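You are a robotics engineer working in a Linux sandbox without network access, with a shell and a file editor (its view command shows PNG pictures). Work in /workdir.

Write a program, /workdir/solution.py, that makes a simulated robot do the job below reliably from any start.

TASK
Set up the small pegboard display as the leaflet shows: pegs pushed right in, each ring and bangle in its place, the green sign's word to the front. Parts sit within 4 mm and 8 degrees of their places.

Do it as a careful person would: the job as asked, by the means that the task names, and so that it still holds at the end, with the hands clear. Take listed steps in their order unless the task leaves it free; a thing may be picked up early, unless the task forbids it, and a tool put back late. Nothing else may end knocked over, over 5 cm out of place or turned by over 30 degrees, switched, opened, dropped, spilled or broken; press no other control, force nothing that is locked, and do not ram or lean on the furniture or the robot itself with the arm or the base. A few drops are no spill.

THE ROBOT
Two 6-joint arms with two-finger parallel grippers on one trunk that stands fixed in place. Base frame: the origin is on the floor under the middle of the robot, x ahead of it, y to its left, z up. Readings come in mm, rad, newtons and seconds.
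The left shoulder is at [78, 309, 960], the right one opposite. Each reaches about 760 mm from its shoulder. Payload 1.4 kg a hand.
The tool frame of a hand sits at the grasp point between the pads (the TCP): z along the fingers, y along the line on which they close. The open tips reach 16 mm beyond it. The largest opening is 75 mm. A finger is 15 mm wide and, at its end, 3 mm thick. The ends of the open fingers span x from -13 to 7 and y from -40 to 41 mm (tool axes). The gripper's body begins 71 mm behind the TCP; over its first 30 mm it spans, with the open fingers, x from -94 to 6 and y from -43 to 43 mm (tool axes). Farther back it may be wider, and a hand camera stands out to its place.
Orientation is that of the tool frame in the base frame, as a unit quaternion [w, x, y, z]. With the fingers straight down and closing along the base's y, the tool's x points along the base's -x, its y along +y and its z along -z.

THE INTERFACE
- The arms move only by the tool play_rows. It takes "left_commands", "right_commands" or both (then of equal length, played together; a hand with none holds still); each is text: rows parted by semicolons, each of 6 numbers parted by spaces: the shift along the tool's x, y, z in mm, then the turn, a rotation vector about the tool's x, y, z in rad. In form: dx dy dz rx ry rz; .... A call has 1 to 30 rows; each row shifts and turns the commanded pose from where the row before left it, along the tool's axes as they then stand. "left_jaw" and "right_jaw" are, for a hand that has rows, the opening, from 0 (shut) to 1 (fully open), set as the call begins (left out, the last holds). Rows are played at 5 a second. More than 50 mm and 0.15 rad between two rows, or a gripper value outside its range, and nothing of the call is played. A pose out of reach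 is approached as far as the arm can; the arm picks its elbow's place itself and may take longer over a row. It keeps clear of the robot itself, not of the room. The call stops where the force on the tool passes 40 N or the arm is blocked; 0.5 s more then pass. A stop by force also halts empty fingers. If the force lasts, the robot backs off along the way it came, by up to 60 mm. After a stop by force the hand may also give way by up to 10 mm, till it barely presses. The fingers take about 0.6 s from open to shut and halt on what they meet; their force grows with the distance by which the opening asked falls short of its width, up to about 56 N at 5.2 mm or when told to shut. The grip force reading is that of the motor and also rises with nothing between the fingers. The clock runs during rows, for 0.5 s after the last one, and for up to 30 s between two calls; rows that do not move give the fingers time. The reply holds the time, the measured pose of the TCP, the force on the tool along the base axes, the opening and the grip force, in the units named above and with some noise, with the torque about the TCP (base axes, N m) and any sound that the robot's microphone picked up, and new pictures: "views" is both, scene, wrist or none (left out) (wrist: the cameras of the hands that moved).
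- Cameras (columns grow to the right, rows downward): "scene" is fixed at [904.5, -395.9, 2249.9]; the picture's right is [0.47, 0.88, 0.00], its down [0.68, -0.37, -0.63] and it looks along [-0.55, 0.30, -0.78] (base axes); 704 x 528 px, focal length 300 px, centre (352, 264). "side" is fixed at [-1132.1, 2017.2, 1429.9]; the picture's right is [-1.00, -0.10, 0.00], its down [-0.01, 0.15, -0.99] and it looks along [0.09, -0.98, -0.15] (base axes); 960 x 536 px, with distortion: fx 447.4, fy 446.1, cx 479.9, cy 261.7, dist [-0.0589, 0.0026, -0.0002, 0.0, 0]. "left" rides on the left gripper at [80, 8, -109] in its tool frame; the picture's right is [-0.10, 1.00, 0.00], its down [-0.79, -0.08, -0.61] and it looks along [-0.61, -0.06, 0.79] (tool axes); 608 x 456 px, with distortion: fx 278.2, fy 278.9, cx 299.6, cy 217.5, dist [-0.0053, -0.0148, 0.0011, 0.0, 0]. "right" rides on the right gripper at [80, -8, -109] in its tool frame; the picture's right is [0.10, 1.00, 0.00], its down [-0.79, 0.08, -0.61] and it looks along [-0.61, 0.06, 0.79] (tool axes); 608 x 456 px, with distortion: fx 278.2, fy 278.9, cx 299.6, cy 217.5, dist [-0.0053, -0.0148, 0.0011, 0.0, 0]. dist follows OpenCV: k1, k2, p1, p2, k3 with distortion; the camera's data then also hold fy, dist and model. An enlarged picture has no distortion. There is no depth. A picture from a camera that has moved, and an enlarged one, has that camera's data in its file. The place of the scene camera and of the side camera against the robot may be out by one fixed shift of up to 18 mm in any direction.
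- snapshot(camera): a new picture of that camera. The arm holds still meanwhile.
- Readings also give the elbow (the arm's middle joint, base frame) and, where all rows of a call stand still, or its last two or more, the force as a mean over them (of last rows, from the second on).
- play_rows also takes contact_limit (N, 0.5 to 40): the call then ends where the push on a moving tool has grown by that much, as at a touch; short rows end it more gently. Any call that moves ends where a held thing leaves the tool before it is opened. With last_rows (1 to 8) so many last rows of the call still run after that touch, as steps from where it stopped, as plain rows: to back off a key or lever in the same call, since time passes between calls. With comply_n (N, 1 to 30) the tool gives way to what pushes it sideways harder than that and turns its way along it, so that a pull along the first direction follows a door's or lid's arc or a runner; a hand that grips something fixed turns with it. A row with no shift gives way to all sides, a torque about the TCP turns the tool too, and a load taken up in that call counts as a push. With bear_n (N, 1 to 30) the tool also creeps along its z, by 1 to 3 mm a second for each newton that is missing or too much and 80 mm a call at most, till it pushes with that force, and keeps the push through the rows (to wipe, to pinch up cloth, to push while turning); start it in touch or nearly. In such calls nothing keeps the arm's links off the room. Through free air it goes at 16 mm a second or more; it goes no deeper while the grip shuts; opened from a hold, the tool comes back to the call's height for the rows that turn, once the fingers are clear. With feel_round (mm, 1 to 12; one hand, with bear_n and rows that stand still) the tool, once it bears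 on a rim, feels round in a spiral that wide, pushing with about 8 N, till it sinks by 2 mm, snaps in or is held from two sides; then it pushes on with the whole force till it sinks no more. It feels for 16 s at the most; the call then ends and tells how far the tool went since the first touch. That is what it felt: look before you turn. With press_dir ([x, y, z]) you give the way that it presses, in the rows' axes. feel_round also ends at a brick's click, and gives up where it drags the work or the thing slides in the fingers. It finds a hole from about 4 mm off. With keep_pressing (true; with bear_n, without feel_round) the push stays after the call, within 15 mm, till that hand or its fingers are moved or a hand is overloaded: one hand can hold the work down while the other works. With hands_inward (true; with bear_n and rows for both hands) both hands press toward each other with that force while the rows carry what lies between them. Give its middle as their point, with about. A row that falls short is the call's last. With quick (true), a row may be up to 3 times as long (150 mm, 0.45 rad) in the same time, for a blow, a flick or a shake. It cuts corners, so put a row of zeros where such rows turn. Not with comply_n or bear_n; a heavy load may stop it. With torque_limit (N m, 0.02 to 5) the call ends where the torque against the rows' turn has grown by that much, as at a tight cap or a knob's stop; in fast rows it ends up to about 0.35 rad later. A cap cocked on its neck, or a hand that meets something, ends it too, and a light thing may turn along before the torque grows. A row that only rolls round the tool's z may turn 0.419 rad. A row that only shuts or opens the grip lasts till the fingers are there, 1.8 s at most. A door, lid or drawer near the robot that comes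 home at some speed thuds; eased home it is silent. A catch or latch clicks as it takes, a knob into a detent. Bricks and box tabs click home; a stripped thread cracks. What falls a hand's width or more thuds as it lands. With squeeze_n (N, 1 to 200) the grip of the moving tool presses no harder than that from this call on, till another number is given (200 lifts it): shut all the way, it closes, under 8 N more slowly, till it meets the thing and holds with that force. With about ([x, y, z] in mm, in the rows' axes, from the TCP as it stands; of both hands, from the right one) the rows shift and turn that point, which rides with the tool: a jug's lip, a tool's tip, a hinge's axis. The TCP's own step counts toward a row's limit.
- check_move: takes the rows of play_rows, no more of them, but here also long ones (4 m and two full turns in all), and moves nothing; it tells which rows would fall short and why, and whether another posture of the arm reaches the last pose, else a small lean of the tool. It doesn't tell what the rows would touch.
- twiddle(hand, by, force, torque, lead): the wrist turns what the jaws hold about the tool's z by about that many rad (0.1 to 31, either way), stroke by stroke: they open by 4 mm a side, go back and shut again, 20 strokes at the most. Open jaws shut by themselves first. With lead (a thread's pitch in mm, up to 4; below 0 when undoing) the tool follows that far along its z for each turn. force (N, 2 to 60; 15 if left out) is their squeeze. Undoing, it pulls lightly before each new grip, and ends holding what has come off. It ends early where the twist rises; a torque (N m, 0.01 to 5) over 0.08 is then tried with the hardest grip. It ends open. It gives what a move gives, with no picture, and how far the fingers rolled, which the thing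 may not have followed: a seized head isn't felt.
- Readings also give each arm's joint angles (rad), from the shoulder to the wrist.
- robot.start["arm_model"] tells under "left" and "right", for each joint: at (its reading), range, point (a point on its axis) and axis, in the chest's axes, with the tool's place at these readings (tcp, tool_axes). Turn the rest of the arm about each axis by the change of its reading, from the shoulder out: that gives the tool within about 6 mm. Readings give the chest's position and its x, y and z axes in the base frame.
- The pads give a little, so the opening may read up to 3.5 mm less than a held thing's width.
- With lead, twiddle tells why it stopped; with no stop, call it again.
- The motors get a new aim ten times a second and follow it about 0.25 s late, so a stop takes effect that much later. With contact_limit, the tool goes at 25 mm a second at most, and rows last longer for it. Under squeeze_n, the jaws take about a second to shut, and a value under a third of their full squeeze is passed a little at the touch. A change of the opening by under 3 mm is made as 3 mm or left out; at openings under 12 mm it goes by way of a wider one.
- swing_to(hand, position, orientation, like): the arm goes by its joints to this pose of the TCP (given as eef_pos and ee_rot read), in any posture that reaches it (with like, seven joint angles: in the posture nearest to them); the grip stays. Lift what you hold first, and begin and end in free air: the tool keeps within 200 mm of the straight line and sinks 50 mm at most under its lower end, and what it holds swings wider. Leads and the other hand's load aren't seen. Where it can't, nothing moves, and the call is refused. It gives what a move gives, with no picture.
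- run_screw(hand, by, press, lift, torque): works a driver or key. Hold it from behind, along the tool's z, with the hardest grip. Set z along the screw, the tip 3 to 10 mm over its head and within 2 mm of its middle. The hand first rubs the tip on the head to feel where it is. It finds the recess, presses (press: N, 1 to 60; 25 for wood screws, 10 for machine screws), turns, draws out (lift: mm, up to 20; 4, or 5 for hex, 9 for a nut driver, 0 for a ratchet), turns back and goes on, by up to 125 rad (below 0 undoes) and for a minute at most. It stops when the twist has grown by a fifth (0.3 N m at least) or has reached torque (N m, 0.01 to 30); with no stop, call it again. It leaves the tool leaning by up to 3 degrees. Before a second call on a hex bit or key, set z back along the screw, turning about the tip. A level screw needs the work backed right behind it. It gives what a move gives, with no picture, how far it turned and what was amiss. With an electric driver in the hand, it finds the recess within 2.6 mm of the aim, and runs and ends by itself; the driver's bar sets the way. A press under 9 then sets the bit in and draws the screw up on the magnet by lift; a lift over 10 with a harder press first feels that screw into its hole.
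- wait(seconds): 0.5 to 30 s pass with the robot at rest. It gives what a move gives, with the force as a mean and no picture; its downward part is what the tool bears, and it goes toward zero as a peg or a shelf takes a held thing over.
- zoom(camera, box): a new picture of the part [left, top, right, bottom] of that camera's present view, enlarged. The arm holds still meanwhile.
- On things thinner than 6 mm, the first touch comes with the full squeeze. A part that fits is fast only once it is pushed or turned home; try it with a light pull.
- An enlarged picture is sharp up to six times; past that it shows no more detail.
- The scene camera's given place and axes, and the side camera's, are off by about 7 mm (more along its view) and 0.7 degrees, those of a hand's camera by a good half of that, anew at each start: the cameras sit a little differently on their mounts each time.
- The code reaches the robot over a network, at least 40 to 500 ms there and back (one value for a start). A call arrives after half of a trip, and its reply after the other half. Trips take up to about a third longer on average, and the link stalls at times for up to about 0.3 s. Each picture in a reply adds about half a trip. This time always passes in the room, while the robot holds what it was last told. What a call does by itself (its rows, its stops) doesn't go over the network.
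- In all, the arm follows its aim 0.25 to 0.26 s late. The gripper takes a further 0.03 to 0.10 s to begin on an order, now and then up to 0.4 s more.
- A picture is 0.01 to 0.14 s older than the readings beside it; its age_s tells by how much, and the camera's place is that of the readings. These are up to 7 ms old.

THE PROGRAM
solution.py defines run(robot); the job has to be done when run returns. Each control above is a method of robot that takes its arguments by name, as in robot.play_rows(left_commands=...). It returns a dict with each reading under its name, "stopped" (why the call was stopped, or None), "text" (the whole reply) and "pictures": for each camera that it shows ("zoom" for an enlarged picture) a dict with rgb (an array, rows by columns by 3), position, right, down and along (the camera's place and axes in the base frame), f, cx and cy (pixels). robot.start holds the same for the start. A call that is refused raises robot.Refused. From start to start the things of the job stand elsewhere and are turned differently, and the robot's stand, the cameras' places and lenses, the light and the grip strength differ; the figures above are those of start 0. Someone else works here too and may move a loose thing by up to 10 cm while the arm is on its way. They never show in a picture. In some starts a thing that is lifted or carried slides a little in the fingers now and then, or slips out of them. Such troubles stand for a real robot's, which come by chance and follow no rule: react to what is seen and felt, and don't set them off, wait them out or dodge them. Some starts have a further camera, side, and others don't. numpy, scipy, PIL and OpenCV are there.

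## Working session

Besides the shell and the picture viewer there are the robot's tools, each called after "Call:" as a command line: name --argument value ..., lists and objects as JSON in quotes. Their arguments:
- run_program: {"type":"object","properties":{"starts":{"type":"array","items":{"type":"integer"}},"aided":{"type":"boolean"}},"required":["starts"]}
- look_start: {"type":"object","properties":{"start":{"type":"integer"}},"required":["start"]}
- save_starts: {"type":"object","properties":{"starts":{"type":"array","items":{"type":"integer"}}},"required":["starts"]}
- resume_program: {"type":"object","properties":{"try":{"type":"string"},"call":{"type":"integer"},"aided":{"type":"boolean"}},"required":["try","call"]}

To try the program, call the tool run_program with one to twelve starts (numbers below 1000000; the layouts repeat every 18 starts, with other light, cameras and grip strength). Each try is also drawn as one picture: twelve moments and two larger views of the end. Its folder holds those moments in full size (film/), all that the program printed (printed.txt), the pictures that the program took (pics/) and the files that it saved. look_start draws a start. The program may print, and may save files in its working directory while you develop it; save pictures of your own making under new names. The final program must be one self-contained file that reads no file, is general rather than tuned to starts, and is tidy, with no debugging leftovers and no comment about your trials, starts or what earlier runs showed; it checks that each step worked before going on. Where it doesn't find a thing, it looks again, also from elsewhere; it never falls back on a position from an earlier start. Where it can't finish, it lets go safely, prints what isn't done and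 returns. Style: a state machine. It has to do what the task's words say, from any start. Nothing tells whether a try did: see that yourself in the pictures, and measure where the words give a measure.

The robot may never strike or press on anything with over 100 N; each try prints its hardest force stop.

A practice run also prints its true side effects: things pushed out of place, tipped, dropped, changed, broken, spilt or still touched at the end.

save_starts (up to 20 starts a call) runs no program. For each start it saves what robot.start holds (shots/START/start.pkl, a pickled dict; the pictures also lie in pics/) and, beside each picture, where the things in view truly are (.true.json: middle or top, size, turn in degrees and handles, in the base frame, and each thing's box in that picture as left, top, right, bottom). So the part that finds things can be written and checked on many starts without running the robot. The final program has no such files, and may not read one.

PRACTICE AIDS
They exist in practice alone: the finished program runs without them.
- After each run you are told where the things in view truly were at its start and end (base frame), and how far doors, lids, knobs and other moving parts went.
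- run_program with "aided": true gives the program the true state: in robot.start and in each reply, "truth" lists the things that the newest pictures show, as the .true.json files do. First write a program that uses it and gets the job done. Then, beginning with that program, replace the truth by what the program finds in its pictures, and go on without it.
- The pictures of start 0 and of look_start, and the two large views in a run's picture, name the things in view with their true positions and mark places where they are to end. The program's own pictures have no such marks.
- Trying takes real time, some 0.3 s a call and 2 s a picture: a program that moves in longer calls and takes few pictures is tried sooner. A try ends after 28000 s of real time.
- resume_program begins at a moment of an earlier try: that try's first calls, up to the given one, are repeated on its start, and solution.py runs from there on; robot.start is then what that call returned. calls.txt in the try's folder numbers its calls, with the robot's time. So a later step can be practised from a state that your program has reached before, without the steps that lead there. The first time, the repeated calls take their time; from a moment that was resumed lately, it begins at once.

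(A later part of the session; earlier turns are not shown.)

```bash
cd /workdir && sed -n 1,420p dev/plan.py
```

```text
from find import *
from collections import Counter
from itertools import product
#BEGIN


# ---------------------------------------------------------------- the things on the bench

SEAT = shift(8.25, 0, 106.5)
PEG_HOLES = [(3, 0), (3, 2), (2, 4), (0, 0), (0, 2), (0, 4)]
BANGLE_HOLES = {"orange": (0, 0), "teal": (0, 2), "pink": (0, 4), "purple": (2, 4)}
LYING = turn("y", 90)
SHELF_PLACE = shift(-35.5, 45, -44)
RECESSES = [shift(0, y, 28.5) for y in (36, -36)]
RING_PLACE = shift(z=10.0)
SIGN_PLACE = shift(z=125.8)


def peg_place(hole):
    return pose(p=HOLES[hole]) @ shift(x=-30.5) @ LYING


def bangle_place(colour):
    return pose(p=HOLES[BANGLE_HOLES[colour]]) @ shift(-35.5, 0, -25) @ LYING


class Thing:
    """A part of the kit. It rides on its carrier, which is an arm or another thing, or lies on the bench."""

    def __init__(self, kind, T):
        self.kind, self.carrier, self.local = kind, None, T
        self.shape, self.colour = KINDS[kind][:2]
        self.family = "bangle" if self.shape is BANGLE else kind
        self.grip, self.seen, self.failures = None, 0, 0
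        # The grips that it has been held by, the places that it has lain at, and the tool poses that have missed it.
        self.tried, self.visited, self.missed = Counter(), [], []

    @property
    def pose(self):
        return self.local if self.carrier is None else self.carrier.pose @ self.local

    @property
    def holder(self):
        return self.carrier if isinstance(self.carrier, Arm) else None

    @property
    def toppled(self):
        return self.kind != "peg" and self.carrier is None and self.pose[2, 2] < 0.7

    @property
    def righting(self):
        """Whether the thing has fallen over, or is held as it was taken up after that."""
        return self.toppled or (self.holder is not None and self.grip in RIGHTING.get(self.family, ()))

    def put(self, T, carrier=None):
        self.carrier, self.local = carrier, T if carrier is None else inv(carrier.pose) @ T

    def held_by(self):
        """The grip as it has been measured."""
        grip = self.grip
        T = inv(self.local) @ turn("x", grip.cant)
        return Grip(T, grip.opening, grip.width, places=grip.places, cant=grip.cant)

    def hull(self, T):
        return (Can if isinstance(self.shape, Turned) else Box)(T, self.shape.half)

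    def solids(self, T=None):
        T = self.pose if T is None else T
        slices = {"peg": [(0, 7.2, 39), (-35, 9, 4)], "cone": [(-14, 14, 10), (5, 11.6, 9), (19, 6.5, 5)]}
        if self.kind in slices:
            return [Can(T @ shift(z=z), (r, r, h)) for z, r, h in slices[self.kind]]
        return [self.hull(T)]

    def screens(self):
        """Solids that follow the thing's outline closely."""
        if self.kind == "cone":
            return [Can(self.pose @ shift(z=z), (r, r, 8)) for z, r in ((-16, 13.5), (0, 8.7), (16, 5.5))]
        if self.kind == "peg":
            return self.solids()
        if isinstance(self.shape, Turned):
            return [Can(self.pose, self.shape.half).bored(self.shape.bore)]
        return [Box(self.pose, self.shape.half - 1)]

    def balls(self, T=None):
        T = self.pose if T is None else T
        return self.hull(T).balls(max(self.shape.half.min(), self.shape.half.max() / 7, 9.0))

    def likes(self, step=15):
        """Turns that leave the thing as it is."""
        if isinstance(self.shape, Turned):
            return np.array([turn("z", a) for a in range(0, 360, step)])
        return np.array([FLAT, turn("z", 180)] if self.kind in ("board", "shelf") else [FLAT])


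class Clutter:
    """Unknown things beside the mat: a flat-topped mound, steep-sided or sloping, over a mask of the bench."""
    ORIGIN = np.array([100.0, -700.0])
    GRID = ground(100, 1100, -700, 700, 4.0, TABLE)

    def __init__(self, mask, height, slope):
        inside, outside = (cv2.distanceTransform(np.uint8(m), cv2.DIST_L2, 5) * 4 for m in (mask, ~mask))
        self.away, self.top, self.slope = np.minimum(outside, 1e3) - inside, TABLE + height, np.radians(slope)
        self.low, self.high = np.array([0, -2e3, 0]), np.array([2e3, 2e3, self.top])

    def distance(self, points):
        cell = np.clip(((points[..., :2] - self.ORIGIN) / 4).round().astype(int), 0, np.array(self.away.shape) - 1)
        away, z = self.away[cell[..., 0], cell[..., 1]], points[..., 2]
        return np.maximum(away * np.sin(self.slope) + (z - TABLE) * np.cos(self.slope), z - self.top)


class Bench:
    """What is known of the work place. The things are listed in the order in which they are mounted."""

    def __init__(self, things, views):
        self.things = things
        self.foot, self.board, self.shelf, self.sign = (self.all(k)[0] for k in ("foot", "board", "shelf", "sign"))
        self.put_in_order()
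        self.racked = B = self.board.pose
        self.rack = Box(moved(turn("z", yaw_of(B)), [*apply(B, [0, 0, -100])[:2], TABLE + 20]), (44, 63, 21))
        self.cradle = self.cradle_under([peg.pose for peg in self.all("peg")])
        mat = votes(matted, Clutter.GRID, views, self.screens()) > 0.3
        for solid in self.solids(clutter=False):
            mat |= solid.distance(Clutter.GRID + 8 * UP) < (22 if solid.half.max() > 60 else 12)
        rest = cv2.morphologyEx(np.uint8(~mat), cv2.MORPH_OPEN, np.ones((4, 4), np.uint8))
        patches = cv2.connectedComponents(cv2.erode(1 - rest, np.ones((3, 3), np.uint8)), connectivity=4)[1]
        bench = patches == patches[tuple(np.int32((self.foot.pose[:2, 3] - Clutter.ORIGIN) / 4))]
        rest = cv2.dilate(np.uint8(bench), np.ones((3, 3), np.uint8)) == 0
        behind = Clutter.GRID[..., 0] > self.foot.pose[0, 3] + 70
        self.clutter = [Clutter(rest, 28, 90), Clutter(rest & behind, 230, 65)]

    def put_in_order(self):
        """The pegs nearest the display go first, before the upper ones hang over them."""
        pegs = sorted(self.all("peg"), key=lambda peg: -peg.pose[:2, 3] @ (1, 0.35))
        cones, rings = (sorted(self.all(kind), key=lambda thing: -thing.pose[1, 3]) for kind in ("cone", "ring"))
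        self.things = [self.foot, self.board, *pegs, self.shelf, *cones, *rings, *self.all("bangle"), self.sign]

    @staticmethod
    def cradle_under(pegs):
        axis = unit(np.median([T[:3, 2] for T in pegs], 0) * [1, 1, 0])
        frame = turn("z", np.degrees(np.arctan2(axis[1], axis[0])))
        places = apply(inv(frame), [T[:3, 3] for T in pegs])
        middle = [np.median(places[:, 0]) - 4, (places[:, 1].min() + places[:, 1].max()) / 2, TABLE + 8]
        return Box(frame @ pose(p=middle), (22, max(np.ptp(places[:, 1]) / 2 + 24, 115), 8))

    def all(self, family):
        return [t for t in self.things if t.family == family]

    def riders(self, thing):
        """The thing with all that rides on it."""
        return [thing] + [r for t in self.things if t.carrier is thing for r in self.riders(t)]

    def solids(self, *without, clutter=True):
        """All obstacles but for some things, their riders and what the hands hold."""
        skip = [r for t in list(without) + [t for t in self.things if t.holder] for r in self.riders(t)]
        found = [s for t in self.things if t not in skip for s in t.solids()]
        return found + [self.rack, self.cradle] + (self.clutter if clutter else [])

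    def screens(self, *without, size=60):
        """The robot's platform and the things from some size on, which may hide something from a camera."""
        large = [t for t in self.things if t not in without and t.shape.half.max() > size]
        return [PLATFORM] + [s for t in large for s in t.screens()]


# ---------------------------------------------------------------- ways to hold the things

FINGER = np.array([(6, -71), (6, 16), (-7, 16), (-21, -10), (-40, -34), (-63, -52)], float)


def section(pitch, depth):
    """Of a leaning finger: the height over the TCP and the extent of its cut at a depth above its lowest point."""
    x, _, z = apply(hand(0, pitch), np.insert(FINGER, 1, 0, axis=1)).T
    low = int(np.argmin(z))
    back = np.interp(z[low] + depth, z[low::-1], x[low::-1])
    front = np.interp(z[low] + depth, z[low:], x[low:])
    return z[low] + depth, max(back, x[low] - 16), front


class Grip:
    """A pose of the tool in a thing's frame, the opening to come with, the width to expect, and a cost.

    The cant is the turn (degrees) about the tool's x that the pads give to the thing as they shut."""

    def __init__(self, T, opening, width, cost=0.0, picks=True, places=True, squeeze=200, cant=0.0):
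        self.pose, self.opening, self.width, self.cost = T, opening, width, cost
        self.picks, self.places, self.squeeze, self.cant = picks, places, squeeze, cant

    def shut(self):
        return Grip(self.pose @ turn("x", -self.cant), self.opening, self.width, self.cost)


def pinch(point, heading, pitch, depth):
    """The tool pose whose pads are centred on a point and reach by the depth below it."""
    height, back, front = section(pitch, depth)
    return pose(p=point) @ turn("z", heading) @ shift(-(back + front) / 2, 0, -height) @ hand(0, pitch)


def shoving(heading, pitch, roll):
    """The tool pose, in a cone's frame, with the shut finger tips in front of its base and just over the shelf."""
    tips = apply(hand(0, pitch, roll), [(x, y, 16) for x in (-7, 6) for y in (-3, 3)])
    place = shift(-19 - tips[:, 0].max(), -tips[:, 1].mean(), -17.8 - tips[:, 2].min())
    return turn("z", heading) @ place @ hand(0, pitch, roll)


def slot_depth(pitch):
    """How deep a leaning finger goes into the foot's slot before it comes near the walls."""
    return max(d for d in np.arange(3, 10, 0.25) if np.ptp(section(pitch, d)[1:]) < 15.2)


GRIPS = {
    "foot": [Grip(pinch((8.25, y, 17), h, p, slot_depth(p)), 34, 19.3, 0.6 + abs(p - 30) / 60)
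             for y in (-140.3, 140.3) for h in (0, 180) for p in (0, 15, 30, 45, 52)]
    + [Grip(pinch((x, y, 11), h, p, 9), width + 12, width, abs(y) / 200 + abs(p - 30) / 60)
       for x, width in ((-31.8, 61.4), (40.1, 44.8)) for y in (0, -50, 50, -95, 95)
       for h in (-90, 90) for p in (15, 30, 45)],
    "board": [Grip(shift(0, y * side, 103.5) @ hand(-90 * side, p), 50, 18, (y / 35) ** 2 + abs(p - 45) / 40, side > 0)
              for side in (1, -1)
              for y, p in [(y, p) for y in (0, 12, 24, 36) for p in (30, 40, 48, 55)] + [(24, 62), (36, 62), (46, 69)]],
    "sign": [Grip(pinch((0, y * np.sign(h), 10), h, p, 12), 48, 31.5, abs(y) / 60 + abs(p - 35) / 50)
             for y in (0, -22, -44) for h in (-90, 90) for p in (0, 20, 35, 45, 52)]
    + [Grip(pinch((0, y, 22 - depth), h, p, depth), 40, 31.5, 4 - depth / 5, places=False)
       for y in (0, -56, 56) for h in (-90, 90) for p in (10, 40) for depth in (2.2, 4.5)],
    "shelf": [Grip(pinch((0, y, 1), -90, p, 6.5), 64, 50, abs(y) / 100 + abs(p - 20) / 60, places=False)
              for y in (0, -45, 45) for p in (-15, 0, 20, 40)]
    + [Grip(pinch((0, y, 4), -90, p, 4), 57, 50, 3.0, places=False) for y in (0, -62, 62) for p in (0, 30)]
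    + [Grip(shift(-8, 0, 0) @ hand(h, 90, r) @ shift(z=-8), 34, 17, abs(h) / 50, picks=False)
       for h in (0, -15, 15, -30, 30, -45, 45) for r in (-90, 90)]
    + [Grip(shift(-4, 63, 0) @ hand(h, 90, r) @ shift(z=-10), 34, 17, 1.0, picks=False)
       for h in (-75, -55, -35) for r in (-90, 90)],
    "peg": [Grip(inv(LYING) @ pinch((31.5, 0, 0), h, p, 7), 22, 9.8, abs(p) / 25 + h / 60, places=False)
            for h, p in [(0, p) for p in (-20, -10, 0, 10, 20, 30, 40)] + [(180, 10), (180, 35)]]
    + [Grip(shift(z=-34.5) @ turn("y", a) @ shift(z=-8), 30, 18, abs(a + 22) / 50, picks=False)
       for a in (-10, -21, -32, -43, -54)],
    "cone": [Grip(pinch((0, 0, -14.5), 0, p, 4.5), 40, 28, abs(abs(p) - 36) / 100)
             for p in (-41, -39, -36, -30, -20, 15, 30, 44)]
    + [Grip(pinch((0, 0, z + 3), 0, p, 3), 34, 21 - 0.54 * z, 1.5 + z / 8, places=False, squeeze=20)
       for z, p in ((-6, 44), (-6, 50), (0, 40), (0, 47), (0, 54), (6, 44), (6, 51), (6, 58), (10, 61))],
    "ring": [Grip(pinch((0, 0, 0), 0, p, 3.2), 33, 22.7, (p + 38) / 50) for p in (-38, -36, -33, -30)]
    + [Grip(pinch((0, 0, 0), 0, p, 3.2), 36, 22.7, abs(p - 22) / 40 + max(p - 30, 0) / 10, places=False)
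       for p in (-12, 0, 12, 22, 30, 37, 45)],
    "bangle": [Grip(pinch((0, y, 0), 0, p, 5), 22, 6, abs(p - 15) / 50, cant=np.sign(y) * (3.3 + p / 8))
               for y in (-34, 34) for p in (-15, 0, 15, 30, 42, 49)],
}
# The finger tips just in front of a peg's head.
PRESSING = [Grip(shift(z=-14) @ g.pose, g.opening, 0, g.cost) for g in GRIPS["peg"] if g.places]
SHOVING = [Grip(shoving(h, p, r), 0, 0, abs(h) / 30 + abs(p - 50) / 30 + 1.5 * (r == 0))
           for h in (0, -15, 15, -30, 30) for p in (38, 50, 62, 74) for r in (0, -90, 90)]
# For things that have fallen over.
RIGHTING = {
    "sign": [Grip(turn("y", a) @ pinch((0, y, 6), h, p, 10), width + 16, width, abs(p - 20) / 50, places=False)
             for a, width in ((90, 44.6), (180, 31.5), (270, 44.6))
             for y in (-50, 50) for h in (-90, 90) for p in (0, 20, 40)],
    "shelf": [Grip(turn("y", 180) @ g.pose, g.opening, g.width, g.cost, places=False) if g.picks else g
              for g in GRIPS["shelf"]],
    "cone": [Grip(shift(z=-16) @ hand(0, p) @ shift(z=-10), 40, 27.5, places=False)
             for p in (-69, -63, -57, 64, 70, 76)],
    "ring": [Grip(hand(0, p) @ shift(z=-12), 36, 22.7, places=False) for p in (-80, -70, 70, 80, 90)],
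}
# Round things that are being righted are let go leaning on their rims, by these angles, and then fall upright.
LEANS = {"cone": (-24, -18, 18, 24), "ring": (-48, -38, 38, 48)}
ABOVE = [(0, 0, 24), (0, 0, 58)]
BACK = [(30, 0, 0), (48, 0, 22)]


class Station:
    """Where a thing lies or is to go: its poses, and the shifts by which it leaves them, the nearest first.

    The empty hand leaves by the hovers: each goes back along the fingers, toward the robot, and up.
    A thing that is put in aslant also passes through a tilt. Fine work needs some bend (rad) of the elbow."""

    def __init__(self, poses, way, hovers=ABOVE, costs=0.0, tilt=None, bend=0.0):
        self.poses, self.way, self.hovers, self.bend = np.reshape(poses, (-1, 4, 4)), np.array(way, float), hovers, bend
        self.costs, self.tilts = costs + np.zeros(len(self.poses)), [] if tilt is None else [tilt]
        self.on_bench = self.poses[0, 2, 3] < TABLE + 50

    def stops(self, tool):
        """All poses through which a tool passes, its pose at the station first."""
        return np.array([tool, *self.backed(tool)] + [T @ tool for T in [pose(p=d) for d in self.way] + self.tilts])

    def backed(self, tool):
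        """Tool poses drawn back from the thing."""
        poses = np.array([tool] * len(self.hovers))
        for T, (back, near, up) in zip(poses, self.hovers):
            T[..., :3, 3] += [-near, 0, up] - back * T[..., :3, 2]
        return poses


def lying(thing, T=None):
    """The station from which a thing is picked up."""
    T = thing.pose if T is None else T
    if thing.kind == "peg":
        place = np.maximum(T[:3, 3], [-np.inf, -np.inf, TABLE + 9.5])
        return Station(moved(turn("z", np.degrees(np.arctan2(T[1, 2], T[0, 2]))) @ LYING, place), [20 * UP, 55 * UP])
    if thing.kind == "board":
        return Station(T @ thing.likes(), [42 * UP, 52 * UP], [(0, 0, 34), (0, 10, 50)])
    return Station(T @ thing.likes(), [20 * UP, 60 * UP])


def resting(thing, T):
    """The station at which a thing is set down at T."""
    station = lying(thing, T)
    if not thing.righting or thing.kind not in LEANS:
        return station
    rims = [(shift(np.sign(a) * thing.shape.r[0], 0, thing.shape.z[0]), a) for a in LEANS[thing.kind]]
    return Station([station.poses @ rim @ turn("y", a) @ inv(rim) for rim, a in rims], station.way)


def side_of(T):
    """1 if the display at T is turned so that the left arm reaches along its top, -1 if the right arm does."""
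    return 1 if yaw_of(T) > -14 else -1


def destination(thing, T, board):
    """The station of a thing's place T in a display whose board has the given pose."""
    front, up = -board[:3, 0], board[:3, 2]
    if thing.kind == "board":
        tilt = T @ shift(z=-82) @ turn("x", -3 * side_of(T)) @ turn("y", -10) @ shift(z=117) @ inv(T)
        return Station(T, [38 * up, 50 * up + 25 * front], [(0, 0, 32), (10, 20, 42)], tilt=tilt)
    if thing.kind == "sign":
        tilt = T @ shift(z=-4) @ turn("y", -13) @ shift(z=22) @ inv(T)
        return Station(T, [20 * up, 28 * up + 20 * front], [(0, 0, 20), (10, 6, 30)], tilt=tilt)
    poses, costs = T @ thing.likes(5 if thing.holder or thing.kind == "ring" else 15), 0.0
    if thing.kind == "ring" and T[2, 3] < TABLE + 50:
        return Station(T @ thing.likes(), [26 * UP, 60 * UP], [(0, 0, 34), (0, 0, 60)], bend=0.85)
    if thing.kind == "ring":
        # The ring comes from the middle of the shelf, where no peg hides the cone from the camera.
        inward = board[:3, 1] * np.sign((SHELF_PLACE - inv(board) @ T)[1, 3])
        return Station(poses, [23.5 * up, 25 * up + 32 * front + 22 * inward], BACK, bend=0.85)
    if thing.family == "bangle":
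        # A peg droops in its hole, and so does what hangs on it.
        poses = shift(*T[:3, 3] - UP) @ pose(rot(-0.05 * board[:3, 1])) @ shift(*-T[:3, 3]) @ poses
        poses = np.vstack([poses, poses @ turn("x", 180)])
    if thing.kind == "shelf":
        # A level hand is hard to come by, so the shelf may come down with its front edge a little higher.
        tilts, edge = np.array([0, 3, 6]), pose(board[:3, :3], T[:3, 3] - 25 * front)
        poses, costs = np.vstack([edge @ turn("y", a) @ inv(edge) @ poses for a in tilts]), np.repeat(tilts / 10, 2)
    way = {"peg": [(22, 0), (36, 14)], "shelf": [(0, 14), (14, 45)], "cone": [(0, 9), (32, 11)],
           "bangle": [(0, 9), (52, 10)]}[thing.family]
    return Station(poses, [a * front + b * up for a, b in way], BACK, costs, bend=0.85)


def picking(bench, thing):
    """The grips for taking a thing from the bench; a cone that has its ring on is only taken by its base."""
    return [g for g in GRIPS[thing.family] if g.picks and (g.places or len(bench.riders(thing)) == 1)]


def source(bench, thing):
    """The station from which a thing is taken, and the grips for that."""
    if thing.toppled:
        return lying(thing), RIGHTING[thing.family]
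    if thing.carrier is None:
        return lying(thing), picking(bench, thing)
    # The pads level a shelf that droops.
    T = pose(bench.board.pose[:3, :3], thing.pose[:3, 3] + UP) if thing.kind == "shelf" else thing.pose
    station = destination(thing, T, bench.board.pose)
    return station, [g for g in GRIPS[thing.family] if g.places or station.on_bench]


def stretch(q):
    """Cost of a nearly straight elbow, with which small moves turn out badly."""
    return 5 * np.maximum(1.05 - q[..., 2], 0) + 1.2 * np.maximum(1.35 - q[..., 2], 0)


def rate(arm, grips, station, solids, ease=0.0):
    """Cost of each grip (rows) at each pose of a station (columns); infinite where it cannot be used.

    With an ease of 1 no margins are left."""
    tools = station.poses[None] @ np.array([g.pose for g in grips])[:, None]
    costs = np.full(tools.shape[:2], np.inf)
    index = np.argwhere(arm.room(arm.solve(tools)) > 0.03 * (1 - ease))
    if not len(index):
        return costs
    tools = tools[tuple(index.T)]
    stops = station.stops(tools)
    q = arm.solve(stops)
    room = arm.room(q).min(0) + 0.035 * ease
    screens = [PLATFORM] + [solid for solid in solids if type(solid) is Box and solid.half.max() > 115]
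    blind = hidden((stops[1] @ arm.mount)[:, :3, 3], station.poses[index[:, 1], :3, 3] + [-15, 0, 8], screens)
    good = (room > 0.02) & (np.abs(q - q[0]).max((0, 2)) < 0.75) & (q[0, :, 2] > station.bend - 0.25 * ease ** 2)
    for opening in {g.opening for g in grips}:
        alike = np.flatnonzero(good & (np.array([g.opening for g in grips])[index[:, 0]] == opening))
        for chosen in (alike[k:k + 120] for k in range(0, len(alike), 120)):
            free = arm.clearance(q[:, chosen], solids, opening, np.zeros((0, 4))) + 2.5 * ease
            tight = 2.5 / np.maximum(free[0] + 1.5, 0.1) + 4 / np.maximum(free[1:].min(0) + 1.5, 0.1)
            cost = 0.08 / room[chosen] + tight + 0.15 * np.abs(q[0, chosen, 5]) + stretch(q[0, chosen]) + blind[chosen]
            costs[tuple(index[chosen].T)] = np.where(free.min(0) > 0.5, cost, np.inf)
    return costs + station.costs + np.array([g.cost for g in grips])[:, None]


# ---------------------------------------------------------------- from hand to hand

def hands_gap(gap, other_gap, other):
    """Least distance between two hands with these openings; other is the second one's pose in the first one's frame."""
    a, b = hand_balls(gap), hand_balls(other_gap)
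    return ball_gap(a[:, :3], a[:, 3], apply(other, b[:, :3]), b[:, 3])


def easy_postures(arm):
    """Joint angles with much room that have the tool over the middle of the bench."""
    q = np.random.default_rng(0).uniform(LOW + 0.25, HIGH - 0.25, (600000, 6)) * [0.6, 1, 1, 1, 1, 1]
    p = np.vstack([forward(arm.base, part)[:, :3, 3].copy() for part in np.split(q, 60)])
    q = q[np.all((p > [250, -170, 860]) & (p < [480, 170, 1080]), 1)]
    return q[arm.room(q) > 0.2]


def upright_postures(arm, grip, ys):
    """Joint angles that hold the board upright over the bench."""
    poses = [moved(turn("z", yaw), [x, y, z]) for x in range(320, 600, 40) for y in ys for z in (915, 945)
             for yaw in range(0, 360, 10)]
    q = arm.solve(np.array(poses) @ grip.pose)
    return q[arm.room(q) > 0.1]


def meeting(giver, first, second, thing, solids):
    """How the other hand best takes a thing by the second grip: cost, the giver's posture, the thing's like."""
    taker, best = giver.other, (np.inf, None, None)
    mine, theirs = hand_balls(first.opening), hand_balls(second.opening)
    postures = upright_postures(giver, first, range(-160, 161, 40)) if thing.kind == "board" else giver.postures
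    tools = forward(giver.base, postures)
    for like in thing.likes()[::2 if thing.kind == "peg" else 1]:
        rel = inv(first.pose) @ like @ second.pose
```

```bash
cd /workdir && sed -n 420,900p dev/plan.py
```

```text
        rel = inv(first.pose) @ like @ second.pose
        moments = [(first.width, second.opening, rel @ shift(z=-d)) for d in (0, 12, 25, 55)]
        moments += [(first.opening, second.width, shift(z=d) @ rel) for d in (0, 12, 25, 55)]
        apart = min(hands_gap(*moment) for moment in moments)
        if apart < 2.5:
            continue
        stops = np.array([tools @ rel, tools @ rel @ shift(z=-55)])
        q = taker.solve(stops)
        room = np.minimum(taker.room(q).min(0), giver.room(giver.solve(tools @ shift(z=-55))))
        cost = 0.15 / np.maximum(room, 1e-3) + 8 / apart + (tools[:, 2, 3] - 860 + np.abs(tools[:, 0, 3] - 380)) / 300
        order = np.argsort(cost)[:150]
        order = order[(room[order] > 0.1) & (cost[order] < best[0])]
        if not len(order):
            continue
        load = thing.balls(inv(first.pose))
        free = np.minimum(giver.clearance(postures[order], solids, first.opening, load),
                          taker.clearance(q[:, order], solids, second.opening, load[:0]).min(0))
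        a, r = arm_balls(giver.base, postures[order], mine)
        b, s = arm_balls(taker.base, q[0, order], theirs)
        n = len(LINKS)
        free = np.minimum(free, np.minimum(ball_gap(a[:, :n], r[:n], b, s), ball_gap(a, r, b[:, :n], s[:n])) - 15)
        if np.any(free > 22):
            k = order[np.argmax(free > 22)]
            best = (cost[k], postures[k], like)
    return best


# ---------------------------------------------------------------- planning a transfer

class Transfer:
    """Ways to bring a thing to a station: directly, from hand to hand, or by setting it down in between.

    The solids are those of the moment; later are those that will be there when it goes on from a rest."""

    def __init__(self, bench, arms, thing, goal, later=None, ease=0.0, final=True):
        self.bench, self.arms, self.thing, self.goal, self.ease, self.final = bench, arms, thing, goal, ease, final
        self.solids = bench.solids(thing)
        self.later = self.solids if later is None else later
        self.known = {}

    def placing(self, arm, grips):
        fit = [[g.places or self.goal.on_bench] for g in grips]
        grips = [g.shut() if self.final else g for g in grips]
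        return np.where(fit, rate(arm, grips, self.goal, self.later, self.ease), np.inf)

    def handing(self, arm, grip):
        """The best handover to a grip that places the thing: cost, the giver's posture, the taker's grip, its like."""
        seconds = [g for g in GRIPS[self.thing.family] if (self.thing.righting if g.picks else self.final)]
        if arm not in self.known:
            self.known[arm] = self.placing(arm.other, seconds).min(1) + self.wear(arm.other, seconds) if seconds else []
        costs, best = self.known[arm], (np.inf, None, None, None)
        for k in np.argsort(costs):
            if costs[k] + 1.5 < best[0]:
                cost, posture, like = meeting(arm, grip, seconds[k], self.thing, self.later)
                if cost + costs[k] < best[0]:
                    best = (cost + costs[k], posture, seconds[k], like)
        return best

    def wear(self, arm, grips):
        """Grips that have been tried on the thing give way to others."""
        return np.array([0.5 * self.thing.tried[arm, grip] for grip in grips])

    def onward(self, arm, grips, spent):
        """Cost of finishing from each grip without setting the thing down; hopeless ones are left out."""
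        costs = self.placing(arm, grips).min(1)
        for k in np.argsort(spent):
            if np.isinf(costs[k]) and spent[k] + 3 < np.min(spent + costs):
                costs[k] = self.handing(arm, grips[k])[0] + 1
        return costs

    def going_on(self, poses, solids):
        """For each of some poses on the bench: the cost of taking the thing up there, and that of also mounting it."""
        stations, grips = [lying(self.thing, T) for T in poses], picking(self.bench, self.thing)
        station = Station([s.poses for s in stations], stations[0].way, stations[0].hovers)
        picks = [rate(arm, grips, station, solids).reshape(len(grips), len(poses), -1).min(2) for arm in self.arms]
        whole = [costs + self.onward(arm, grips, costs.min(1))[:, None] for arm, costs in zip(self.arms, picks)]
        return np.min(picks, (0, 1)), np.min(whole, (0, 1))

    def by_rest(self, keep_out=None):
        """The transfer to a free place on the bench; each place has the cost of going on from there.

        A place from which it cannot go on, or at which it cannot stay, may still bring it nearer to a good one.
        Places at which it has been before give way to others."""
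        thing, foot = self.thing, self.bench.foot.pose
        spots = free_spots(thing, self.solids + self.later + (keep_out or []), foot)
        if not spots:
            raise Trouble("there is no free place for the %s" % thing.kind)

        def distances(poses, places):
            return np.linalg.norm(np.array(poses)[:, None, :3, 3] - np.reshape(places, (-1, 3)), axis=2)

        def staleness(poses):
            return 3.0 * np.sum(distances(poses, thing.visited) < 35, 1)

        def detour(poses, costs):
            return 7 + staleness(poses) + np.min(costs + distances(poses, np.array(spots)[:, :3, 3]) / 60, 1)

        def transfer(poses, costs):
            stations = [resting(thing, T) for T in poses]
            costs = np.repeat(costs, len(stations[0].poses))
            rests = Station([s.poses for s in stations], stations[0].way, costs=costs)
            return Transfer(self.bench, self.arms, thing, rests, ease=self.ease, final=False)

        picks, costs = self.going_on(spots, self.later)
        costs = np.minimum(costs + staleness(spots), picks + detour(spots, np.minimum(costs + staleness(spots), 25)))
        if keep_out and any(t is not thing and inside(t, keep_out) for t in self.bench.all(thing.family)):
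            # Another of its family has to go aside as well and needs room beside it.
            farthest = distances(spots, np.array(spots)[np.isfinite(picks), :3, 3]).max(1, initial=0)
            costs += np.clip(2 * thing.shape.half.max() + 40 - farthest, 0, 30) / 3
        if keep_out:
            passing = free_spots(thing, self.solids, foot)
            picks, relays = transfer(spots, costs).going_on(passing, self.solids)
            relays = np.minimum(relays + 4 + staleness(passing), picks + 9 + detour(passing, costs))
            spots, costs = spots + passing, np.r_[costs, relays]
        return transfer(spots, costs)

    def least_cost(self):
        """The cost of mounting the thing from the best of all free places on the bench."""
        spots = free_spots(self.thing, self.later, self.bench.foot.pose)
        return self.going_on(spots, self.later)[1].min() if spots else np.inf

    def can_take(self):
        start, grips = source(self.bench, self.thing)
        return any(np.isfinite(rate(arm, grips, start, self.solids, self.ease).min()) for arm in self.arms)

    def pick(self):
        """The best first grip: cost, arm, grip and the number of the thing's pose."""
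        (start, grips), best = source(self.bench, self.thing), (np.inf, None, None, None)
        tools = start.poses[None] @ np.array([g.pose for g in grips])[:, None]
        alike = [0.45, 0.45, 0.45, 20]
        misses = sum(np.all(np.abs(tools - T)[..., :3, :] < alike, (-1, -2)) for T in self.thing.missed)
        for arm in self.arms:
            picks = rate(arm, grips, start, self.solids, self.ease) + 4 * misses
            spent = picks.min(1) + self.wear(arm, grips)
            if np.isinf(spent.min()) or any(t.holder is arm for t in self.bench.things):
                continue
            costs = spent + self.onward(arm, grips, spent)
            k = int(np.argmin(costs))
            if costs[k] < best[0]:
                best = (costs[k], arm, grips[k], int(picks[k].argmin()))
        return best


def inside(thing, solids):
    balls = thing.balls()
    return least_distance(balls[:, :3], balls[:, 3], solids) < 0


def free_spots(thing, solids, foot):
    """Poses on the free mat, spread over the part of the bench that the arms reach."""
    way, height = (LYING, 9.0) if thing.kind == "peg" else (FLAT, KINDS[thing.kind][2][0][1])
    yaws = {"sign": (90, 65, 115, 0, 180), "shelf": (90, 45, 135, 0), "peg": (0,)}.get(thing.kind, (0,))
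    grid = ground(230, 720, -460, 480, 14.0, TABLE + height).reshape(-1, 3)
    spots = []
    for yaw in yaws:
        balls = thing.balls(turn("z", yaw) @ way)
        free = least_distance(grid[:, None] + balls[:, :3], balls[:, 3], solids)
        ahead = Box(foot @ shift(x=-160), (110, 130, 100)).distance(grid) < 0
        far = np.linalg.norm(grid - thing.pose[:3, 3], axis=1) / 500
        cost = np.where(free > 9, 40 / np.maximum(free, 1) + ahead + far, np.inf)
        spacing = min(41, np.sqrt(1.3 * np.isfinite(cost).sum() * len(yaws)) + 1)
        for _ in range(100 // len(yaws)):
            k = int(np.argmin(cost))
            if np.isinf(cost[k]):
                break
            spots.append(moved(turn("z", yaw) @ way, grid[k]))
            cost[np.linalg.norm(grid - grid[k], axis=1) < spacing] = np.inf
    return sorted(spots, key=lambda T: T[1, 3])


# ---------------------------------------------------------------- where the foot has to stand

RIM = np.array([(x, y, 0) for x in np.linspace(-62.5, 62.5, 9) for y in np.linspace(-150, 150, 21)
                if abs(x) > 62 or abs(y) > 149])
# The cost of moving a thing aside, and the cost of taking it up from which on it counts as shut in.
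BOTHER, SHUT_IN = {"sign": 2.5, "shelf": 2.0, "peg": 5.0}, 3.5


def spot_of(T):
    return np.array([T[0, 3], T[1, 3], yaw_of(T)])


def standing(spots):
    """Poses of the foot at spots (x, y, yaw in degrees)."""
    x, y, a = np.moveaxis(np.asarray(spots, float), -1, 0)
    c, s, o = np.cos(np.radians(a)), np.sin(np.radians(a)), 0 * a
    entries = [c, -s, o, x, s, c, o, y, o, o, o + 1, o + TABLE + 17, o, o, o, o + 1]
    return np.stack(entries, -1).reshape(a.shape + (4, 4))


def spot_gap(a, b):
    return np.r_[b[:2] - a[:2], (b[2] - a[2] + 180) % 360 - 180]


def sweep(a, b):
    """Spots on the straight way from a to b, both included."""
    way = spot_gap(a, b)
    return a + np.linspace(0, way, int(max(np.linalg.norm(way[:2]) / 8, abs(way[2]) / 3)) + 2)


def drifted(F):
    """Where the foot may get to while the board is worked into its slot."""
    return F @ shift(-11, 8 * side_of(F)) @ turn("z", 1.5 * side_of(F))


def display(bench, F):
    """The things in the leaflet's order, each with its place when the foot stands at F."""
    B = F @ SEAT
    return ([(bench.board, B)] + [(peg, B @ peg_place(hole)) for peg, hole in zip(bench.all("peg"), PEG_HOLES)]
            + [(bench.shelf, B @ SHELF_PLACE)]
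            + [(cone, B @ SHELF_PLACE @ T) for cone, T in zip(bench.all("cone"), RECESSES)]
            + [(ring, B @ SHELF_PLACE @ T @ RING_PLACE) for ring, T in zip(bench.all("ring"), RECESSES)]
            + [(t, B @ bangle_place(t.kind)) for t in bench.all("bangle")] + [(bench.sign, B @ SIGN_PLACE)])


def board_grips(bench, arm):
    """The grips by which an arm has the board, or can lift it from its rack, or else can take it over."""
    if bench.board.holder is arm:
        return [bench.board.held_by()]
    costs = rate(arm, GRIPS["board"], lying(bench.board), []).min(1)
    lifting = [g for g, cost in zip(GRIPS["board"], costs) if g.picks and np.isfinite(cost)]
    return lifting if lifting and not bench.board.holder else [g for g in GRIPS["board"] if not g.picks]


def later(bench, feet, thing, gone=()):
    """The solids that will be there when a thing's turn comes, for some poses that the foot may then have."""
    earlier = bench.things[:bench.things.index(thing)]
    mounted = [(t, T) for F in feet for t, T in [(bench.foot, F)] + display(bench, F) if t in earlier]
    return [s for t, T in mounted for s in t.solids(T)] + bench.solids(thing, *earlier, *gone)


def taking(bench, arms, F, thing, gone=()):
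    """Cost of taking a thing up when its turn comes, if the board is put into the foot at F."""
    solids = later(bench, [F, drifted(F)], thing, gone)
    return min(rate(arm, source(bench, thing)[1], lying(thing), solids).min() for arm in arms)


def awkwardness(bench, arms, F, gone=()):
    """Cost of building the display with the foot at F: for the parts that are hard to mount and those it shuts in."""
    total, loose = 0.0, bench.things[2:]
    hard = [bench.board, bench.shelf, *bench.all("cone"), *bench.all("ring"), bench.all("bangle")[-1], bench.sign]
    for thing in hard[::-1]:
        grips, users, feet = [g.shut() for g in GRIPS[thing.family] if g.places], arms, [F, drifted(F)]
        if thing is bench.board:
            users, feet = [arm for arm in arms if arm.sign == side_of(F)], [F]
            grips = board_grips(bench, users[0])
        costs = []
        for S in feet:
            station = destination(thing, dict(display(bench, S))[thing], S @ SEAT)
            solids = later(bench, [S], thing, loose)
            costs.append(min(rate(arm, grips, station, solids).min() for arm in users))
        cost = min(max(costs), 8 if thing.kind == "ring" else np.inf)
        total += cost * {"board": 1.0, "sign": 1.0, "ring": 0.25}.get(thing.kind, 0.6)
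        if np.isinf(total):
            return total
    for thing in loose:
        if thing not in gone and Box(F, FOOT.half).distance(thing.pose[:3, 3]) < 130:
            shut_in = np.clip((taking(bench, arms, F, thing, gone) - 1.5) / (SHUT_IN - 1.5), 0, 1)
            total += BOTHER.get(thing.kind, 1.2) * shut_in
    return total


def reach_costs(bench, lead, spots):
    """For many spots of the foot: how near sign, board, cone and shelf are to the limits of the arms' reach."""
    total, F = np.zeros(len(spots)), standing(spots[0])
    for thing, T, grips, users in (
            (bench.sign, SIGN_PLACE, GRIPS["sign"], [lead]), (bench.board, FLAT, board_grips(bench, lead), [lead]),
            (bench.all("cone")[0], SHELF_PLACE @ RECESSES[lead.sign > 0], GRIPS["cone"][:2], [lead]),
            (bench.shelf, SHELF_PLACE, GRIPS["shelf"], [lead, lead.other])):
        station, left = destination(thing, F @ SEAT @ T, F @ SEAT), np.isfinite(total)
        grips = [g for g in grips if g.places]
        tools = station.poses[None] @ np.array([g.pose for g in grips])[:, None]
        stops = (standing(spots[left]) @ inv(F))[:, None, None, None] @ station.stops(tools)[[0, 1, -2, -1]]
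        costs = []
        for arm in users:
            q = arm.solve(stops)
            room = slack(q - arm.offset).min(1) - 0.04
            cost = 0.12 / np.abs(room) + stretch(q[:, 0]) + station.costs + np.array([[g.cost] for g in grips])
            costs.append(np.where(room > 0, cost, np.inf).min((1, 2), initial=np.inf))
        total[left] += np.min(costs, 0)
    return total


def in_the_way(bench, gaps, margin, gone=()):
    """Cost of clearing each of many ways of the foot, and which ways each thing blocks.

    gaps tells the distances of the ways from a list of solids."""
    fixed = gaps([bench.rack, bench.cradle] + bench.clutter[:1] + bench.board.solids())
    cost = np.where(fixed > margin - 4, 6 / np.maximum(fixed, 1), np.inf)
    blockers = {}
    for thing in bench.things[2:]:
        if thing not in gone:
            gap = gaps(thing.solids())
            blockers[thing] = gap < margin
            cost += np.where(gap < margin, BOTHER.get(thing.kind, 1.2), 0.3 * (gap < 20))
    return cost, blockers


def rim_gaps(ways):
    """Gives the least distances from some solids that the foot has on each of some ways of spots."""
    T = standing(ways)
    points = (RIM @ np.swapaxes(T[..., :3, :3], -1, -2) + T[..., None, :3, 3] - 11 * UP).reshape(len(ways), -1, 3)
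    return lambda solids: least_distance(points, np.zeros(points.shape[1]), solids)


def slide_gaps(start, goals):
    return rim_gaps(start + (goals - start)[:, None] * np.linspace(0.15, 1, 7)[:, None])


def turning_place(bench, here):
    """The best spot for turning the foot round, and the things that are in the way of that."""
    spots = np.array([(x, y, here[2]) for x in np.arange(500, 680, 6.0) for y in here[1] + np.arange(-150, 151, 10.0)])
    middles, slides = standing(spots)[:, None, :3, 3] - 11 * UP, slide_gaps(here, spots)

    def gaps(solids):
        return np.minimum(slides(solids), np.min([s.distance(middles)[:, 0] for s in solids], 0) - np.hypot(62.5, 150))

    cost, blockers = in_the_way(bench, gaps, 12)
    cost += np.linalg.norm(spots[:, :2] - here[:2], axis=1) / 150 + np.abs(spots[:, 0] - 560) / 60
    k = int(np.argmin(cost))
    if np.isinf(cost[k]):
        raise Trouble("there is no room to turn the foot round")
    return spots[k], [t for t in blockers if blockers[t][k]]


def foot_plan(bench, lead, reluctance):
    """The spots through which to slide the foot so that an arm can take the lead in building the display.

    There are none if sliding gains less than the reluctance; where no place will do, the result is None."""
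    arms, start = [lead, lead.other], spot_of(bench.foot.pose)
    corners, gone = [], []
    if abs(start[2]) > 75:
        centre, gone = turning_place(bench, start)
        start = np.r_[centre[:2], 24.0 * lead.sign]
        corners = [centre, start]
    yaws = [a for a in lead.sign * np.arange(-4, 45, 4.0) if side_of(turn("z", a)) == lead.sign]
    goals = np.array(list(product(np.arange(476, 680, 8.0), start[1] + np.arange(-135, 136, 15.0), yaws)))
    reach = np.concatenate([reach_costs(bench, lead, part) for part in np.array_split(goals, 20)])
    if np.isinf(reach).all():
        return None
    goals, reach = goals[np.isfinite(reach)], reach[np.isfinite(reach)]
    cost, blockers = in_the_way(bench, slide_gaps(start, goals), 10, gone)
    cost += np.linalg.norm((goals - start) / [150, 150, 60], axis=1)
    best, promise = (np.inf if corners else awkwardness(bench, arms, bench.foot.pose) - reluctance, []), cost + reach
    for _ in range(45):
        if np.isinf(promise.min(initial=np.inf)):
            break
        k = int(np.argmin(promise))
        moved_off = gone + [t for t in blockers if blockers[t][k]]
        total = cost[k] + awkwardness(bench, arms, standing(goals[k]), moved_off)
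        best = min(best, (total, corners + [goals[k]]), key=lambda b: b[0])
        # The next trials go elsewhere, the more so the worse this one is.
        nearness = np.exp(-np.sum(((goals - goals[k]) / [14, 28, 6]) ** 2, 1))
        promise += nearness * (0.3 + (min(total - best[0], 3) if np.isfinite(total) else 3))
        promise[k] = np.inf
    return best[1] if np.isfinite(best[0]) else None


def stroke(bench, arms, way):
    """The arm and grip that slide the foot farthest along a way of spots, and how many of the spots that takes."""
    solids, grips, feet = bench.solids(bench.foot), GRIPS["foot"], standing(way)
    best = (np.inf, None, None, 0)
    for arm in [a for a in arms if not any(t.holder is a for t in bench.things)]:
        starts = rate(arm, grips, Station(feet[0], [0 * UP]), solids)[:, 0]
        for grip, cost in zip(grips, starts):
            if np.isinf(cost):
                continue
            tools = feet @ grip.pose
            q = arm.solve(np.array([tools, shift(z=26) @ tools, shift(z=58) @ tools]))
            room = arm.room(q).min(0)
            good = (room > 0.04) & (arm.clearance(q, solids, grip.opening).min(0) > 4)
            good[1:] &= np.abs(np.diff(q[0], axis=0)).max(1) < 0.25
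            n = int(np.argmin(np.r_[good, False]))
            if n > 1:
                cost += 0.08 / room[:n].min() + (2 + 5 * (1 - n / len(way))) * (n < len(way))
                best = min(best, (cost, arm, grip, n), key=lambda b: b[0])
    return best[1:]
```

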